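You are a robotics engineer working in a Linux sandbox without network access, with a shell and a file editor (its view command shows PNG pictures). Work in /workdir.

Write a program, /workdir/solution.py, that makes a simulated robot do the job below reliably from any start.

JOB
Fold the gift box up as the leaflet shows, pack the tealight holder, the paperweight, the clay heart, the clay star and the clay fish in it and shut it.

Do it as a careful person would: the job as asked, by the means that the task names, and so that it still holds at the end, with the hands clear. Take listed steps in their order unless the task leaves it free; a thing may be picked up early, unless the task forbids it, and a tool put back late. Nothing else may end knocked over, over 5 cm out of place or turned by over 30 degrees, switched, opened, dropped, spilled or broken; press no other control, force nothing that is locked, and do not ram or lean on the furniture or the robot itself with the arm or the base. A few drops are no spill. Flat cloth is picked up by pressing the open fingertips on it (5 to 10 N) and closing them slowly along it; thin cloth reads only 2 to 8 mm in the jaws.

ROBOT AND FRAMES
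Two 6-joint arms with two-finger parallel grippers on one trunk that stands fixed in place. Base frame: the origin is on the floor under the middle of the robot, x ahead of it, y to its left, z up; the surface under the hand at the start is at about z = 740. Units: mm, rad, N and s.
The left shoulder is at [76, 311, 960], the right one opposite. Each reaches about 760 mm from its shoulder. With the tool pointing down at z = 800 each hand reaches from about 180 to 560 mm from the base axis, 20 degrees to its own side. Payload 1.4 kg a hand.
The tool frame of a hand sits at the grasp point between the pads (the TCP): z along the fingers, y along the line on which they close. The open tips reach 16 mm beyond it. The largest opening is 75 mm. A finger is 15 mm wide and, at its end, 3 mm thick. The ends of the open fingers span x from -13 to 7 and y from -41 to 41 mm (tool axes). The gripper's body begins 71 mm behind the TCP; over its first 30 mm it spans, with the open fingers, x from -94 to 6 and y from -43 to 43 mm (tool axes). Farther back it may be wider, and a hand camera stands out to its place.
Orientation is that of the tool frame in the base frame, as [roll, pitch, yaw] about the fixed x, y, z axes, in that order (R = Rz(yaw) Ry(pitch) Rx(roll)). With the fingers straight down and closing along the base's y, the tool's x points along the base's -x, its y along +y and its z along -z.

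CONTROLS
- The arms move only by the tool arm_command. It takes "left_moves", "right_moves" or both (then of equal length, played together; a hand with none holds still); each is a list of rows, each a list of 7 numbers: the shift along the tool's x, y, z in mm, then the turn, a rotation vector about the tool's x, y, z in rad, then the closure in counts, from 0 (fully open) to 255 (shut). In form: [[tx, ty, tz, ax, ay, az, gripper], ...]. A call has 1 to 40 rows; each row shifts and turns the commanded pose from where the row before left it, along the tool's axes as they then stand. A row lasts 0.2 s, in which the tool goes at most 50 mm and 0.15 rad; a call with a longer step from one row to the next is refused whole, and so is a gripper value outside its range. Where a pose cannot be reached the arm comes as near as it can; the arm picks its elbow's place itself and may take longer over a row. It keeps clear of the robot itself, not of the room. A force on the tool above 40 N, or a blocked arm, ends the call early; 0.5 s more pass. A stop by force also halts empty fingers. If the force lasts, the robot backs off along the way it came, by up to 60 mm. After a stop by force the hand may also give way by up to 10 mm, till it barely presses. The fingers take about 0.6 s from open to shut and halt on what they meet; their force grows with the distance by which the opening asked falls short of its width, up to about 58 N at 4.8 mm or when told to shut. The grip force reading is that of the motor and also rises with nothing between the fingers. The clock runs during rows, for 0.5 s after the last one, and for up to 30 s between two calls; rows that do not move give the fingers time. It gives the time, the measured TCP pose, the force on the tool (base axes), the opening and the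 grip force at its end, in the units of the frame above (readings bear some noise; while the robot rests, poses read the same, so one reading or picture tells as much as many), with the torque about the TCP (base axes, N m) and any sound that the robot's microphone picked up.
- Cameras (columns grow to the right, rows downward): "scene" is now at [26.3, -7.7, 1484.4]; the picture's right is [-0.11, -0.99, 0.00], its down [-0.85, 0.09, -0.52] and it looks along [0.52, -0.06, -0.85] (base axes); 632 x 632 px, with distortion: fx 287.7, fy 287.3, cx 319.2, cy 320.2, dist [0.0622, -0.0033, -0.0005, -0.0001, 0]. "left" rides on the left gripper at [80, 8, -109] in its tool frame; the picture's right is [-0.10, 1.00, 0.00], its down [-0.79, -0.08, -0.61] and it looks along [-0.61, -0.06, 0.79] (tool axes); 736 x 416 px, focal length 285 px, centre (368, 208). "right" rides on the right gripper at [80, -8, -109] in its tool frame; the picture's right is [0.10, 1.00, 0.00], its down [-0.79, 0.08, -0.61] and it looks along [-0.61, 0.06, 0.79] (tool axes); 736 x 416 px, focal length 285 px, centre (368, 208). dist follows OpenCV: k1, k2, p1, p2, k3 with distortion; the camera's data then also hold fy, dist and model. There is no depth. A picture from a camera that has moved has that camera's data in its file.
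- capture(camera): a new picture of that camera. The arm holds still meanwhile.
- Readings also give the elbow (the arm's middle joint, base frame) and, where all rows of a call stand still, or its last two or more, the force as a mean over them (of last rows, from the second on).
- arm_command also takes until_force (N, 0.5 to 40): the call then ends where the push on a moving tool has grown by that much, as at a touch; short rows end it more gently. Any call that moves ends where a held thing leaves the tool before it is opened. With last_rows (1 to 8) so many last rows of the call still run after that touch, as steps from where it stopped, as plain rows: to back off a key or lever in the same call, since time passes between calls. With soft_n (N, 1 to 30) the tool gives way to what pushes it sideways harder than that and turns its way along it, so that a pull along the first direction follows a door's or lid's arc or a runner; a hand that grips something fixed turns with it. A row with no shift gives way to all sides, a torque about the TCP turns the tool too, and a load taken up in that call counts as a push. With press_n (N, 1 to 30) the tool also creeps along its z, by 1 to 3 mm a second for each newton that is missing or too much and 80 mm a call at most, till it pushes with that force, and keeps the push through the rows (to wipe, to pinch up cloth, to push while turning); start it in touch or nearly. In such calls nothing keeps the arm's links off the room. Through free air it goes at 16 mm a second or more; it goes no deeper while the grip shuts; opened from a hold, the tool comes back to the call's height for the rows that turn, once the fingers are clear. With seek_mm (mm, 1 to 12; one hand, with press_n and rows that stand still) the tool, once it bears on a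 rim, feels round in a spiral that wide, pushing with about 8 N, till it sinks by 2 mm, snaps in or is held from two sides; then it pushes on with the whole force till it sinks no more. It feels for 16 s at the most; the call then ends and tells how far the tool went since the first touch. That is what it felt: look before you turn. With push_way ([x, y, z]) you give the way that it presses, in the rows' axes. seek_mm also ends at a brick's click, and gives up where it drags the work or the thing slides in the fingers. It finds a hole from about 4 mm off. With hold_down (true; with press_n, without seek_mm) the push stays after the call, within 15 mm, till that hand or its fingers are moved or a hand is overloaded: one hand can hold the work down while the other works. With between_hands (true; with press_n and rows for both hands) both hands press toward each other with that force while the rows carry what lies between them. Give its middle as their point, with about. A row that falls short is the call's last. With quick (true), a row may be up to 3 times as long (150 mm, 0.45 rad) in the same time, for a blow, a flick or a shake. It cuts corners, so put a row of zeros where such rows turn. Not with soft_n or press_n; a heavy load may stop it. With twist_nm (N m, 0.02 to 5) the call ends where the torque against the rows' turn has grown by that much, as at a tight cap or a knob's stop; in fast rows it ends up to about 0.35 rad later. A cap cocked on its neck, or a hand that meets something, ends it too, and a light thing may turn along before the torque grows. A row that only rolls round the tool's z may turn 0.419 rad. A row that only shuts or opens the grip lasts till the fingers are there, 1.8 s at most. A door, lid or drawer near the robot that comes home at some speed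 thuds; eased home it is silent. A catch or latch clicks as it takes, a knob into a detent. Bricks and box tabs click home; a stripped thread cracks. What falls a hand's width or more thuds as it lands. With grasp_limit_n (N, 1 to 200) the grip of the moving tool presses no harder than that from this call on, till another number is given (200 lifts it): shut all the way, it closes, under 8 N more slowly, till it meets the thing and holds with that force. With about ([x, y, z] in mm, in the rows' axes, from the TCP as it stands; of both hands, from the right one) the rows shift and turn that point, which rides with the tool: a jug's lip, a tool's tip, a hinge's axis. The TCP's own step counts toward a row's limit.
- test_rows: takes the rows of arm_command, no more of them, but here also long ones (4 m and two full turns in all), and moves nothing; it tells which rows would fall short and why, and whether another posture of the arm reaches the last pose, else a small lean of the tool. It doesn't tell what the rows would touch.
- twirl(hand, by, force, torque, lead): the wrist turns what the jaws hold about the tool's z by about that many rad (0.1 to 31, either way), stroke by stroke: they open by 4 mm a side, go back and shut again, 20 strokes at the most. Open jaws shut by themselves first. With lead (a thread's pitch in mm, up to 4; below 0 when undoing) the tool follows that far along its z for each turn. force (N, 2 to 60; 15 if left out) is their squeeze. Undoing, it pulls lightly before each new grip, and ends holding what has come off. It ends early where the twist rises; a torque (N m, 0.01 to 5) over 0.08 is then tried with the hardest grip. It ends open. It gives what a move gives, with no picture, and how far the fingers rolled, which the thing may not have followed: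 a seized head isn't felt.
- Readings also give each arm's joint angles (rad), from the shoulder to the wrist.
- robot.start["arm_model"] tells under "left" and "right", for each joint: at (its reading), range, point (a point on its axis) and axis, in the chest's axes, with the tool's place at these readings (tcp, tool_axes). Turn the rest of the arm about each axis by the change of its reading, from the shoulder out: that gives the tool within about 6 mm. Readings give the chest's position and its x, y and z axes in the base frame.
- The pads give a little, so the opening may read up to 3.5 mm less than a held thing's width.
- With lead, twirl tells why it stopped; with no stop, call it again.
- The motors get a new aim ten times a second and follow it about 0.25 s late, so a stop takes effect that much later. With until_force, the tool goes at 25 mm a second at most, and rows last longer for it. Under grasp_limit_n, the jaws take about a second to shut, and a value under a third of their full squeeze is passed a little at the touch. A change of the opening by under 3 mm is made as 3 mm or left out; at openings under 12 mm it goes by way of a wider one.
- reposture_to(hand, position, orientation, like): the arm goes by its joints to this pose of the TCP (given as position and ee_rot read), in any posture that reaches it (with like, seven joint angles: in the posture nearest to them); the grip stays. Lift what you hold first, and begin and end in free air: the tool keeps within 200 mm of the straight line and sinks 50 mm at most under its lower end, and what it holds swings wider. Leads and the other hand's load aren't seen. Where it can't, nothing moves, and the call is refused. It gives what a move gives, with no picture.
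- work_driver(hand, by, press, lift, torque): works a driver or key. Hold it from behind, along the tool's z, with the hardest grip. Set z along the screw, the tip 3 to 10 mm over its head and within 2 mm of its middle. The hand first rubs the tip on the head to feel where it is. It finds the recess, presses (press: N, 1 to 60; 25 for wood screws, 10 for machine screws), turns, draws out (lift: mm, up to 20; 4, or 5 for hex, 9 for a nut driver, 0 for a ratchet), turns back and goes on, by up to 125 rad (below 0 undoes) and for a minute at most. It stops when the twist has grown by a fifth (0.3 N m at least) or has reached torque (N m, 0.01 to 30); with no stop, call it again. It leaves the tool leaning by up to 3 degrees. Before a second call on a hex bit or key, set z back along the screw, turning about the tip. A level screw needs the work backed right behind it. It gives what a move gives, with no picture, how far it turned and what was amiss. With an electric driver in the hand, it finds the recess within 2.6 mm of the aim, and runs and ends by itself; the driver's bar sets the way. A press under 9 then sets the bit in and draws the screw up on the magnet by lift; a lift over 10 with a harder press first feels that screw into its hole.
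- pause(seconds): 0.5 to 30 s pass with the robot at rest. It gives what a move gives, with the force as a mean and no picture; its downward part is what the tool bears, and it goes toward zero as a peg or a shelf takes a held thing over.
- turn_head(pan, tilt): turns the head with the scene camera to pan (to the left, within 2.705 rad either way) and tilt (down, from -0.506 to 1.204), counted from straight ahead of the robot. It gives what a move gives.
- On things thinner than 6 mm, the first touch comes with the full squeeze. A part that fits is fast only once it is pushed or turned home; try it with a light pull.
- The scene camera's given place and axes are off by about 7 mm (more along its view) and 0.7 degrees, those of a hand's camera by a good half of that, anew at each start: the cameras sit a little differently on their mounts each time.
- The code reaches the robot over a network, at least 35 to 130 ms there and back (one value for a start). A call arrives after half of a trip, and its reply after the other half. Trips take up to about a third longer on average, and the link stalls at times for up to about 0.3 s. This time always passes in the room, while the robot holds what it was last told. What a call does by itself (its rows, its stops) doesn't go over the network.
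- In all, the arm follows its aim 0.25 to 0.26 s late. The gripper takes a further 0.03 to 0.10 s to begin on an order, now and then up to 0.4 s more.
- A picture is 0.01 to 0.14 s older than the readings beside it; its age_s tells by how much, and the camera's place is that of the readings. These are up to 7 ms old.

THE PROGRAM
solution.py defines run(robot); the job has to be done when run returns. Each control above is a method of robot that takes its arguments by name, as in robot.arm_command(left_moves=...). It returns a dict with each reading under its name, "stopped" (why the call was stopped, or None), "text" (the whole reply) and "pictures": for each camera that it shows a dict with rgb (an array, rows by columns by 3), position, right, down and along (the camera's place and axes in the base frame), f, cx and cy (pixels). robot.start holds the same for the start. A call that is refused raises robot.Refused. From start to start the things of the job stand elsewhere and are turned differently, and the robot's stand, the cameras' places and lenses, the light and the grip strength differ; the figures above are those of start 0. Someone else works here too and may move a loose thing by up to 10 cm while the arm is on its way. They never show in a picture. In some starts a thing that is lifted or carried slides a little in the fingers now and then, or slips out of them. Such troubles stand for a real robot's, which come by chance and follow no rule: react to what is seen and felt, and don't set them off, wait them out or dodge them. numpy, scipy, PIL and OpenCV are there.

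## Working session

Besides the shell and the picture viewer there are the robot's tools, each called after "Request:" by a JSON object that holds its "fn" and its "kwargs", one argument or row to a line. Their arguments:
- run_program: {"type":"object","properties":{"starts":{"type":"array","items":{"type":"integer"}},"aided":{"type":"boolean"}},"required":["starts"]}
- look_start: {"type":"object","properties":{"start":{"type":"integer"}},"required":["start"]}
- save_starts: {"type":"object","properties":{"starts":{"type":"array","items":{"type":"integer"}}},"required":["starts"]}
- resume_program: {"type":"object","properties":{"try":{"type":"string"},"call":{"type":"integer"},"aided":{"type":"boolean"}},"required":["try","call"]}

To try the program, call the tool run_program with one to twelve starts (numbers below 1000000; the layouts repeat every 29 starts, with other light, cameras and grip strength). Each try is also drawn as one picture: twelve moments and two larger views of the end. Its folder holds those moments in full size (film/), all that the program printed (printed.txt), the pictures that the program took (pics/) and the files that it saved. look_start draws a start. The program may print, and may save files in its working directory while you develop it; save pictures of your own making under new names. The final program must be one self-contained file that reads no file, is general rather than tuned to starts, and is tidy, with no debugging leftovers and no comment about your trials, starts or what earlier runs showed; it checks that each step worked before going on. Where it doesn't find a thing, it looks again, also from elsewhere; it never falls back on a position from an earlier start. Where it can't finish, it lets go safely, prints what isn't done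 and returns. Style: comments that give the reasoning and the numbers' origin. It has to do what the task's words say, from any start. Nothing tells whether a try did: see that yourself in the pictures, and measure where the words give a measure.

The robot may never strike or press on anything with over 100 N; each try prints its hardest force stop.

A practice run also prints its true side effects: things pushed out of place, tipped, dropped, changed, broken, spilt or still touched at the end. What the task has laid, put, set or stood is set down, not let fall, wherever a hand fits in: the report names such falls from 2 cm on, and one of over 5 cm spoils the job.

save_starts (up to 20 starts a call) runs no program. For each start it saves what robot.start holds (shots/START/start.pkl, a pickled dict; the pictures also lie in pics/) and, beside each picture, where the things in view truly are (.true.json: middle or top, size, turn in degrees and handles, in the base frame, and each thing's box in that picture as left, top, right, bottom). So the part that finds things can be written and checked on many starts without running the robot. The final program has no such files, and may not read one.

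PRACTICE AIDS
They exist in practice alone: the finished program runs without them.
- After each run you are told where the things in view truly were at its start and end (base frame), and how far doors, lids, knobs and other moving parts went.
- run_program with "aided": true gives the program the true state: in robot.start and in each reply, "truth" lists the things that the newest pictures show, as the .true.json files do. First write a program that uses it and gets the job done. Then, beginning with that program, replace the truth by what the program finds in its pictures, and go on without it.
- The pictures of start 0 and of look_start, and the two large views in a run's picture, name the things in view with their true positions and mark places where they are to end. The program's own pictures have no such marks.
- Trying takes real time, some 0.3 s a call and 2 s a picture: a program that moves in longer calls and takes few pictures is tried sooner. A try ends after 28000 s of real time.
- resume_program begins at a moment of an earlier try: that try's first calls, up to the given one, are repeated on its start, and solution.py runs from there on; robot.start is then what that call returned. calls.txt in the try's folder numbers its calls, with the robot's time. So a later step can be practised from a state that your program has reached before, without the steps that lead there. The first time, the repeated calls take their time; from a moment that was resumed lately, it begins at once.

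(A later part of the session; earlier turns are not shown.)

```bash
cd /workdir && cat src/3station.py && cat src/4pack.py
```

```text
# ------------------------------------------------- moving about and looking

def tip_of(axes, toward, opening):
    """The lowest corner (tool axes) of the fingertip that lies toward that direction."""
    x = np.interp(axes[2, 0], [-.05, .05], [TIP_FRONT, TIP_BACK])
    return np.array([x, np.sign(axes[:, 1] @ toward) * opening / 2, TIP_Z])


def raised(aim, height):
    return Aim(frame(origin=height * UP) @ aim.pose, aim.opening)


def as_balls(points, radius):
    return np.c_[points, np.full(len(points), radius)]


# One way to do a step: the mm that it has to spare, how well it is liked, the arm, and its lists of Aims.
Plan = namedtuple("Plan", "margin score arm parts")


class Station(Rig):
    """Knows where the table, the box and the items are, and takes the hands among them."""

    def __init__(self, robot):
        super().__init__(robot)
        self.box, self.table, self.scene_camera = np.eye(4), None, None
        self.angles, self.misfit = dict.fromkeys(PANELS, 0.0), 0.0
        self.items, self.casts, self.tries = {}, {}, dict.fromkeys(ITEMS, 0)
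        self.parked, self.fallen = set(), set()
        self.alarm = self.box, 0.0      # where the box was thought to be, and the misfit, when it last seemed moved

    def put(self, axes, place, opening=0.0, toward=(0, 0, 0), force=(0, 0, 0)):
        """The Aim that has one fingertip at a place, pushing with a force (all in the box frame)."""
        tip, turned = axes @ tip_of(axes, np.array(toward, float), opening), self.box[:3, :3]
        return Aim(self.box @ frame(axes, place - tip), opening, np.r_[turned @ force, turned @ np.cross(tip, force)])

    def card_balls(self, folds={}):
        points = rims(self.angles | folds)
        return as_balls(carry(self.box, points[points[:, 2] > 8]), 2)

    def margin(self, arm, aims):
        """The mm by which Aims keep clear of the arm's limits, of the robot's front and of the leaflet."""
        least, joints = np.inf, None
        for aim in aims:
            joints, miss = arm.solve(aim.pose, joints, aim.push)
            if miss > .5:
                return -10 - miss
            least = min(least, arm.room(joints), arm.room(arm.wound(joints, aim.push)),
                        self.table.off_leaflet(arm.balls(joints, aim.opening)))
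        return least

    def rate(self, arm, parts, dislike=0.0):
        """A Plan from lists of Aims. More than 20 mm to spare is no better than 20."""
        margin = self.margin(arm, [aim for part in parts for aim in part[:-1:3] + part[-1:]])
        return Plan(margin, min(margin, 20) - dislike, arm, parts)

    def swept(self, arm, aims, commanded=False):
        """Balls that cover the arm at all the Aims, or where its commands then are."""
        balls, joints = [], None
        for aim in aims:
            joints = arm.solve(aim.pose, joints)[0]
            balls.append(arm.balls(joints, aim.opening, aim.push if commanded else None))
        return np.vstack(balls or np.zeros((1, 0, 4)))

    def route(self, arm, goal, loaded=False):
        """Rows to an Aim by way of the joints, which never meet a limit so. The shoulder lifts the hand
        and its load over the items (20 mm high) and over the card that stands."""
        self.parked.discard(arm)
        first, last, card = arm.aim_joints, arm.solve(goal.pose)[0], self.card_balls()
        path = np.linspace(first, last, int(np.abs(last - first).max() / .08) + 2)
        load = np.array([(x, y, 8) for x in (-22, 22) for y in (-18, 18)] if loaded else np.zeros((0, 3)))

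        def lifted(joints, lift):
            return np.clip(joints + [0, -lift, 0, lift, 0, 0], *(arm.limits + [.03, -.03]).T)

        def clear(joints):
            balls = np.vstack([arm.balls(joints, max(goal.opening, arm.opening)),
                               as_balls(carry(arm.true_pose(joints), load), 9)])
            return (balls[:, 2] - balls[:, 3]).min() > TABLE + 28 and apart(balls, card) > 15

        def in_reach(joints):
            """Draws the hand back from the leaflet, or takes it out from the robot's front, by the elbow."""
            for _ in range(12):
                at_leaflet = self.table is not None and self.table.off_leaflet(arm.balls(joints, OPEN)) < 8
                way = int(at_leaflet) - int(arm.off_front(joints) < 2.5)
                if way == 0:
                    break
                joints = np.clip(joints + way * np.array([0, -.03, .05, -.02, 0, 0]), *(arm.limits + [.03, -.03]).T)
            return joints

        path = [first] + [in_reach(joints) for joints in path[1:-1]] + [last]
        lifts = maximum_filter1d([next((lift for lift in np.arange(0, .7, .025) if clear(lifted(joints, lift))), .7)
                                  for joints in path], 5)
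        poses = [arm.true_pose(lifted(joints, lift)) for joints, lift in zip(path, lifts)]
        return self.track(arm, [Aim(poses[0])] + [Aim(pose, goal.opening) for pose in poses[1:] + [goal.pose]],
                          25 if loaded else 35)

    def travel(self, arm, goal, loaded=False):
        """Takes a hand through free air to an Aim."""
        self.play({arm: self.route(arm, goal, loaded)}, carrying=loaded)
        note(self, "hover", arm, goal)  # DEV

    def travel_together(self, goals, **options):
        """Takes the hands to their Aims. Where their ways come close, one sets off later."""
        routes = {arm: self.route(arm, goal) for arm, goal in goals.items()}
        if len(routes) == 2:
            first, second = ([self.swept(arm, [aim]) for aim in route] for arm, route in routes.items())
            room, rows = np.array([[apart(a, b) for b in second] for a in first]), np.arange(-60, 60)
            delay = max(range(-len(second), len(first)), key=lambda delay: -abs(delay) / 4 + min(
                25, room[np.clip(rows, 0, len(first) - 1), np.clip(rows - delay, 0, len(second) - 1)].min()))
            routes = {arm: route[:1] * wait + route for (arm, route), wait in zip(routes.items(), (-delay, delay))}
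        self.play(routes, **options)

    @staticmethod
    def rest(arm):
        """Up and out to the side, clear of the box and of the scene camera's view."""
        return frame(stance(180 + 30 * arm.side), [290, 500 * arm.side, TABLE + 200])

    def park(self, *arms):
        arms = [arm for arm in arms or self.arms.values() if arm not in self.parked]
        if arms:
            self.travel_together({arm: Aim(self.rest(arm), arm.opening) for arm in arms}, grasp_limit_n=200)
            self.parked.update(arms)

    def let_go(self, arm):
        """Eases a push off, then lifts the hand from where it has got to."""
        above = max(0, arm.pose[2, 3] - arm.aim[2, 3])
        self.move(arm, [raised(Aim(arm.aim), above + height) for height in (4, 34)], 14)

    def back_out(self, arm):
        """Eases a push off, opens jaws that hold something, and draws the hand back and up."""
        gripping = arm.squeeze > 2 and arm.opening > 0 or 1 < arm.gap > arm.opening + 1
        here = Aim(arm.pose, min(OPEN, arm.gap + 16) if gripping else arm.opening)
        back = Aim(here.pose @ frame(origin=[0, 0, -12]), here.opening)
        self.move(arm, [here] * 4 + [back, raised(back, 45)], 12)
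        arm.settle()

    def retreat(self):
        """After a trouble the hands go to rest; the one that holds the box down lets go last.
        Where they are in each other's way, they take turns."""
        arms = sorted(set(self.arms.values()) - self.parked, key=lambda arm: (norm(arm.push[:3]), arm.name))
        self.unsure.update(arms)
        for step in [partial(self.back_out, arm) for arm in arms] \
                + [partial(self.park, *arms) for arms in ((), [self.right], [self.left], [self.right])]:
            try:
                step()
            except Trouble as trouble:
                print(f"While the hands backed out: {trouble}")

    def regain(self):
        """Rows only tell changes, so an arm that a stop has left unsure is given its resting pose anew."""
        for arm in sorted(self.unsure, key=lambda arm: arm.name):
            joints = arm.solve(self.rest(arm))[0]
            pose = arm.chain(joints)[0]
            try:
                self.take(self.robot.reposture_to(
                    hand=arm.name, position=pose[:3, 3].tolist(), like=np.insert(joints, 2, 0).tolist(),
                    orientation=Rotation.from_matrix(pose[:3, :3]).as_euler("xyz").tolist()))
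            except self.robot.Refused as refusal:
                print(f"The {arm.name} hand cannot go to rest: {refusal}")
                continue
            arm.command, arm.aim, arm.aim_joints, arm.push = pose, self.rest(arm), joints, np.zeros(6)
            self.parked.add(arm)
            self.unsure.remove(arm)

    def safely(self, action):
        """Whether an action went without trouble. If not, the hands are back at rest."""
        try:
            action()
            return True
        except Trouble as trouble:
            print(f"Trouble: {trouble}")
            log("TROUBLE", trouble)  # DEV
            self.retreat()
            self.regain()
            return False

    def survey(self):
        """Finds the flat blank. The head then stays as it is, so the scene camera's pose stays known."""
        self.safely(self.park)
        for pan, tilt in ((0, 1.0), (0, .85), (.25, 1.0), (-.25, 1.0)):
            self.take(self.robot.turn_head(pan=pan, tilt=tilt))
            view = balanced(self.picture("scene"))
            found = find_blank(view)
            if found:
                self.box, self.scene_camera = found
                self.casts["scene"] = np.median(table_tints(view, inv(self.box) @ self.scene_camera), 0)
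                view = View(view.picture, self.scene_camera, self.casts["scene"])
                self.table = Table(view, self.box)
                self.spot_items(view)
                return
        raise Trouble("the flat blank is not in sight")

    def view(self, arm=None):
        """A new picture from a hand's camera, or from the scene camera."""
        name, camera = (arm.name, arm.pose @ arm.mount) if arm else ("scene", self.scene_camera)
        return View(self.picture(name), camera, self.casts[name])

    def on_floor(self, point):
        return np.all(np.abs(carry(inv(self.box), point)[:2]) < [SIDE_X, WALL_Y])

    def find(self, view, name, near=None):
        """An item on the table or on the box's floor; with `near`, within 130 mm of that place."""
        def allowed(middle):
            return self.table.inside(middle) > -15 and self.table.off_leaflet(as_balls([middle], 0)) > -15 \
                and (near is None or norm((middle - near)[:2]) < 130)

        item = find_item(view, name, allowed)
        x, y, _ = carry(inv(self.box), item.middle) if item else (999, 0, 0)
        return find_item(view, name, allowed, TABLE + CARD) if abs(x) < SIDE_X and LID_END < y < WALL_Y else item

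    def spot_items(self, view):
        self.items = {name: item for name in ITEMS if (item := self.find(view, name))}

    def look(self, guesses=({},)):
        """Parks the hands and finds the box, the folds that the guesses name, and the items."""
        self.park()
        view = self.view()
        for _ in range(3):
            before, tracker = self.box, Tracker(view, self.box, self.table)
            self.box, angles = tracker.fit(self.box, self.angles, guesses)
            if norm((self.box - before)[:3, 3]) < 30:
                break
        self.angles, self.misfit = angles, tracker.misfit(self.box, angles)
        self.spot_items(view)
        seen(self, list(guesses[0]), self.misfit)  # DEV

    def box_moved(self):
        """Someone may have moved the box while the hands were on their way."""
        misfit = Tracker(self.view(), self.box, self.table, hands_aside=False).misfit(self.box, self.angles)
        if misfit > .02: log("   misfit", round(misfit, 3))  # DEV
        # If the look after an alarm has found the box in its old place, so much misfit comes from the arms.
        if misfit < max(.07, 1.3 * self.alarm[1] * (shift_between(self.alarm[0], self.box) < 6)):
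            return False
        self.alarm = self.box, misfit
        return True

    def check_box(self):
        if self.box_moved():
            raise Trouble("the box is no longer where it was")

    def viewpoints(self, arm):
        """Postures over the blank that differ as much as they can, in the order of a short tour."""
        s, postures = arm.side, []
        for facing in np.arange(180 - 120, 180 + 121, 30):
            for lean_x, lean_y in ((0, 0), (-25, 0), (0, 30 * s), (-20, 38 * s), (10, 15 * s), (-10, -15 * s)):
                for target, height in (((-30, 60 * s - 40), 110), ((30, 130 * s - 70), 90),
                                       ((20, -30), 140), ((-60, -110 * s - 30), 100)):
                    axes = self.box[:3, :3] @ stance(facing, lean_x, lean_y)
                    # The target lies a little beyond the fingertips in the picture.
                    sight, camera = axes @ [-.42, 0, .91], axes @ arm.given_mount[:3, 3]
                    spot = carry(self.box, [*target, 0])
                    pose = frame(axes, spot + sight * (height + camera[2]) / sight[2] - camera)
                    if sight[2] < -.6 and self.margin(arm, [Aim(pose, OPEN)]) > 22:
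                        postures.append(arm.solve(pose)[0])
        joints = np.array(postures) * [2, 2, 1.5, 1.5, 2, .8]
        chosen = [int(norm(joints - joints.mean(0), axis=1).argmin())]
        while len(chosen) < 10:
            chosen.append(int(norm(joints[:, None] - joints[chosen], axis=2).min(1).argmax()))
        tour = [chosen.pop(0)]
        while chosen:
            tour.append(chosen.pop(int(norm(joints[chosen] - joints[tour[-1]], axis=1).argmin())))
        return [postures[i] for i in tour]

    def tour(self, arm):
        """The readings are off by degrees, but the blank's outline tells the hand camera's true pose.
        Returns how many pictures agree with the corrections fitted to them."""
        sightings, views, tints = [], [], []
        for posture in self.viewpoints(arm):
            if not self.safely(partial(self.travel, arm, Aim(arm.true_pose(posture), OPEN))):
                continue
            view = balanced(self.picture(arm.name))
            guess = inv(self.box) @ arm.pose @ arm.mount
            camera, weight, count, scatter = search_outline(view, guess, 4.5 if sightings else 9)
            log(arm.name, count, round(scatter, 2), (camera[:3, 3] - guess[:3, 3]).round(1))  # DEV
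            views.append(view)
            if count >= 70 and scatter < .35:
                sightings.append(Sighting(arm, self.box @ camera, weight))
                tints.extend(table_tints(view, camera))
                self.casts[arm.name] = np.median(tints, 0)
                fit_arm(arm, sightings)
        if not sightings:
            return 0
        misses = fit_arm(arm, sightings, views[0], finger_edges(views, arm.given_mount, OPEN))
< truncated lines 288-336 >
..."Plans to take an item, best first. The jaws hold surest where it is narrowest; the hand leans,
        about the line on which they close, only to reach far."""
        item, plans, obstacles = self.items[name], [], self.obstacles(name)
        ends = {facing: width_of(item, facing) for facing in range(0, 360, 12)}
        narrowest = min(b - a for a, b in ends.values())
        for arm in arms:
            for facing, (a, b) in ends.items():
                for lean in (0, -15, 18, 35, 48) if b - a < min(64, narrowest + 14) else ():
                    axes = about("z", facing) @ stance(0, lean)
                    # The fingers reach 5 mm past the item's middle and keep 3 mm off what it lies on.
                    middle = item.middle + about("z", facing) @ [0, (a + b) / 2, 8.5 + abs(lean) / 16]
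                    grasp = Aim(frame(axes, middle - axes @ [0, 0, TIP_Z - 5]), min(OPEN, b - a + 18))
                    joints, miss = arm.solve(grasp.pose)
                    if miss < .5:
                        balls = arm.balls(joints, grasp.opening)
                        margin = min(self.margin(arm, [grasp, raised(grasp, 50)]), apart(balls, obstacles) + 10)
                        dislike = .8 * max(0, b - a - narrowest - 2) + .2 * abs(lean) + abs(joints[5])
                        plans.append(Plan(margin, min(margin, 18) - dislike, arm, (grasp, b - a)))
        return sorted((plan for plan in plans if plan.margin > 3), key=lambda plan: -plan.score)

    def placing(self, name, plan, place):
        """The best Aim that sets a held item down at a place, turned about the upright; or None."""
        item, arm, (grasp, width), obstacles = self.items[name], plan.arm, plan.parts, self.obstacles(name)
        roll, card, options = arm.solve(grasp.pose)[0][5], self.card_balls(), []
        for degrees in range(0, 360, 10):
            motion = frame(about("z", degrees), place) @ frame(origin=-item.middle)
            aim, body = Aim(motion @ grasp.pose, min(OPEN, width + 9)), item_balls(item)
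            body[:, :3] = carry(motion, body[:, :3])
            x, y, _ = carry(inv(self.box), body[:, :3]).T
            # The fish has to lie along the box, as it is longer than its slot is wide.
            askew = name == "clay fish" and np.ptp(x) > 38
            if apart(body, obstacles) < -3 or self.on_floor(place) and (askew or not fits(x, y, 3)):
                continue
            joints, miss = arm.solve(aim.pose)
            # An item may be brushed, but a back ear that is pushed out would block the back wall.
            hand = arm.balls(joints, aim.opening)
            margin = miss < .5 and min(self.margin(arm, [aim, raised(aim, 60)]),
                                       apart(hand, obstacles) + 8, apart(hand, card))
            if margin > 3:
                options.append((min(margin, 14) - abs(joints[5] - roll) - (name == "clay fish") * np.ptp(x) / 3,
                                degrees, aim))
        return max(options)[2] if options else None

    def slots(self, name):
        """Places in the box: the item's own and, should that be taken, the free ones next to it."""
        others = self.obstacles(name)
        spots = sorted(product(range(-54, 55, 6), range(-42, 37, 6)),
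                       key=lambda spot: norm(np.subtract(spot, SLOTS[name])))
        places = [carry(self.box, [*spot, CARD]) for spot in [SLOTS[name]] + spots]
        reach = 13 if name == "clay fish" else np.sqrt(ITEMS[name][1] / np.pi)
        places = [place for place in places if apart(as_balls([place + 13 * UP], reach), others) > -1]
        return places[:1] + places[4:40:7]

    def free_places(self, name, arm, outline):
        """The best place on the table in easy reach, off the outline and off the other things."""
        others = np.array([item.middle for other, item in self.items.items() if other != name] + [np.zeros(3)])
        places = [np.array([x, y * arm.side, TABLE]) for x in range(270, 560, 15) for y in range(200, 580, 15)]
        places = [place for place in places if self.table.inside(place) > 50 and cdist([place], others).min() > 80
                  and self.table.off_leaflet(as_balls([place], 0)) > 100
                  and cv2.pointPolygonTest(outline, tuple(place[:2]), True) < -75]
        return sorted(places, key=lambda place: norm(place[:2] - [380, 380 * arm.side])
                      + .3 * norm(place - self.items[name].middle))[:1]

    def plan_move(self, name, plans, outline, boxed):
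        """One of the grasps and where it leads: into the box if that is asked and can be done, else to a free place."""
        good = [plan for plan in plans[:12] if plan.score > plans[0].score - 8]
        options = list(product(self.slots(name), good)) if boxed else []
        options += [(place, plan) for plan in plans[:14:2] for place in self.free_places(name, plan.arm, outline)]
        for place, plan in options:
            aim = self.placing(name, plan, place)
            if aim:
                return plan, aim
        raise Trouble(f"there is no way to move the {name}")

    def rake_plans(self, name, past, aside):
        """Plans to hook an item by its far upper edge, `past` that edge and `aside` of its middle.
        A shut hand on its side can lean farther than an open one, and so reaches farther."""
        item, obstacles = self.items[name], self.obstacles(name)
        arm = self.left if item.middle[1] > 0 else self.right
        outward = np.degrees(np.arctan2(*(item.middle - arm.points[0])[1::-1]))
        for swing, facing, lean in product((0, -20, 20), (90, 270), (50, 56, 62, 66)):
            way = about("z", outward + swing)
            back, edge = -way[:, 0], -width_of(item, outward + swing + 90, aside)[0]
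            hook = item.middle + way @ [edge + past, aside, ITEMS[name][0] - 6]
            # The hand rears up as it pulls; its body would otherwise rub on the table and make it hop.
            aims = [Aim(frame(way @ stance(facing, reared - lean), hook + far * back) @ frame(origin=-TIP), 0)
                    for far, reared in ((0, 0), (30, 9), (60, 16), (95, 22))]
            pull = [pushing(aims[0], -1.5 * UP)] + [pushing(aim, 2 * back - 1.5 * UP) for aim in aims[1:]]
            plan = self.rate(arm, [[raised(aims[0], 40), aims[0]], pull], lean / 5 + abs(swing) / 5)
            # An arm that is all but stretched sways, so every other try keeps the elbow more bent.
            if plan.margin > (6 if self.tries[name] % 2 else 2):
                room = apart(as_balls([item.middle + 13 * UP + far * back for far in (40, 60, 85)], 25), obstacles)
                yield plan._replace(score=plan.score + min(0, room, apart(self.swept(arm, aims), obstacles)))

    def rake(self, name):
        """Draws an item nearer that is too far away to be grasped. At the very end of the reach, a corner will do;
        from so far the pictures show an item some mm too large."""
        for past, asides in product((15, 9, 4, 0, -4), ((0,), (-10, 10), (-18, 18))):
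            plans = [plan for aside in asides for plan in self.rake_plans(name, past, aside)]
            if plans:
                break
        else:
            raise Trouble(f"the {name} is out of reach")
        _, _, arm, (near, pull) = max(plans, key=lambda plan: plan.score)
        log("  rake", name, self.items[name].middle, past, asides, carry(near[1].pose, TIP), near[0].pose[:3, 2])  # DEV
        self.travel(arm, near[0])
        # The stretched arm is slow to arrive.
        self.move(arm, near[:1] * 8 + near[1:] * 5, 7)
        note(self, "hooked", arm, near[1])  # DEV
        self.move(arm, pull, 5)
        note(self, "raked", arm, pull[-1])  # DEV
        self.let_go(arm)

    def shift(self, name, outline, boxed=False):
        """Takes an item into the box, or off the outline. The hand's camera checks it from just above."""
        plans = self.grasps(name, self.arms.values())
        self.tries[name] += 1
        self.fallen.discard(name)
        # A far item is drawn nearer if its grasp has little room, or has not worked twice.
        far = min(norm((self.items[name].middle - arm.points[0])[:2]) for arm in self.arms.values()) > 580
        if far and (not plans or plans[0].margin < 8 or self.tries[name] % 3 == 0):
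            return self.rake(name)
        plan, place = self.plan_move(name, plans, outline, boxed)
        arm = plan.arm
        for attempt in range(5):
            hover = raised(plan.parts[0], 45)._replace(opening=OPEN)
            self.travel(arm, hover)
            before = self.items[name].middle
            item = self.find(self.view(arm), name, before)
            if item is None:
                raise Trouble(f"the {name} is no longer where it was")
            self.items[name] = item
            plan, place = self.plan_move(name, self.grasps(name, [arm]), outline, boxed)
            log("  item", name, arm.name, item.middle, (item.middle - before), round(len(item.footprint) * 2.25 / ITEMS[name][1], 2), round(plan.parts[1]), round(plan.margin), plan.parts[0].pose[:3, 2], true_item(self, name))  # DEV
            way = inv(hover.pose) @ raised(plan.parts[0], 45).pose
            if norm(way[:3, 3]) < 15 and norm(turn_of(way)) < .5 or attempt > 1 and norm(item.middle - before) < 4:
                break
        grasp, width = plan.parts
        self.travel(arm, raised(grasp, 45))
        self.move(arm, [raised(grasp, 22), grasp], 9)
        self.play({arm: [grasp._replace(opening=0)] * 5}, grasp_limit_n=GRIP)
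        log("  held", arm.gap, arm.squeeze, arm.miss(grasp))  # DEV
        # The fingers may sink into the star's notches, which are 31 mm apart.
        if not (27 if name == "clay star" else width - 14) < arm.gap < min(width + 14, grasp.opening - 2):
            self.move(arm, [grasp] * 4 + [raised(grasp, 45)], 12)
            raise Trouble(f"the jaws did not get the {name}")
        try:
            self.move(arm, raised(grasp, 30)._replace(opening=0), 10, carrying=True)
            for _ in range(3):
                self.bring(arm, place)
                if not (boxed and self.box_moved()):
                    break
                self.travel(arm, Aim(self.rest(arm), 0), loaded=True)
                self.parked.add(arm)
                self.look()
                self.items[name] = item
                place = self.plan_move(name, [plan], self.outline(self.box), boxed)[1]
            self.set_down(arm, name, place)
        except Trouble:
            # Empty jaws take a second to shut. An item that is still held goes back to where it was.
            self.play({arm: [Aim(arm.aim, arm.opening)] * 7})
            if arm.gap < 10:
                self.fallen.add(name)
            elif arm.opening == 0:
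                self.bring(arm, grasp)
                self.set_down(arm, name, grasp)
            raise

    def bring(self, arm, place):
        self.travel(arm, raised(place, 62 if self.on_floor(place.pose[:3, 3]) else 30)._replace(opening=0), loaded=True)
        if arm.gap < 10:
            raise Trouble("the item has slipped out of the jaws")

    def set_down(self, arm, name, place):
        """A light push makes sure that the item stands before the jaws open. A hand that ends too high
        has come down on a neighbour, and tries again where there is more room."""
        obstacles, ways = self.obstacles(name), [3.5 * about("z", degrees)[:, 0] for degrees in range(0, 360, 30)]
        for retries in (3, 2, 1, 0):
            down = pushing(place._replace(opening=0), -2 * UP)
            self.move(arm, [raised(down, 24), down], 8, carrying=True)
            log("  down", arm.gap, arm.miss(place))  # DEV
            if arm.miss(place)[2] > -9 or not retries:
                break
            balls = np.vstack([self.swept(arm, [place]), as_balls([carry(place.pose, TIP)], arm.gap / 2)])
            way = max(ways, key=lambda way: apart(balls + [*way, 0], obstacles))
            place = Aim(frame(origin=way) @ place.pose, place.opening)
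        place = place._replace(opening=min(OPEN, arm.gap + 11))
        self.move(arm, [place] * 5 + [raised(place, 25), raised(place, 60)], 12)

    def search(self, name):
        """Looks for an item that the scene camera does not show, with the hands' cameras."""
        for arm in (self.right, self.left):
            for x, y in ((330, 440), (450, 420), (480, 200), (330, 180), (400, 0)):
                aim = Aim(frame(stance(180, -15), [x, y * arm.side, TABLE + 170]), OPEN)
                if self.margin(arm, [aim]) > 3:
                    self.travel(arm, aim)
                    item = self.find(self.view(arm), name)
                    if item:
                        self.items[name] = item
                        return
            self.park(arm)
        raise Trouble(f"the {name} is not in sight")

    def outline(self, *poses):
        """The part of the table that the blank covers at these poses."""
        return cv2.convexHull(np.vstack([carry(pose, rims(self.angles))[:, :2] for pose in poses]).astype(np.float32))

    def clear_table(self, *poses):
        """Moves the items away that lie within a finger's room of the blank at these poses."""
        for _ in range(9):
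            outline = self.outline(self.box, *poses)
            near = [name for name, item in self.items.items()
                    if cv2.pointPolygonTest(outline, tuple(item.middle[:2]), True) > -52
                    and not self.on_floor(item.middle)]
            if not near:
                return
            self.attempt(lambda: self.shift(near[0], outline))
        raise Trouble("the items could not be got out of the way")

    def attempt(self, action, guesses=({},)):
        """Does something and looks at what came of it."""
        self.safely(action)
        self.safely(self.park)
        self.regain()
        self.look(guesses)

    def packed(self, name):
        """An item that has fallen into the box may lie askew, so it is taken up and set down anew."""
        return name in set(self.items) - self.fallen \
            and fits(*carry(inv(self.box), item_balls(self.items[name])[:, :3]).T[:2])

    def pack(self, name):
        def action():
            if name not in self.items:
                self.search(name)
            if not self.packed(name):
                self.shift(name, self.outline(self.box), boxed=True)

        for _ in range(11):
            if self.packed(name):
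                return
            self.attempt(action)
        # One that lies a little near a wall and cannot be taken again is left for the lid to nudge.
        if not (name in self.items and self.on_floor(self.items[name].middle)):
            raise Trouble(f"the {name} is not in the box")

    def check_packing(self):
        """Packing one item may have shoved another against a wall, or out at the open back."""
        for name in ITEMS:
            if name in self.items:
                self.pack(name)
```

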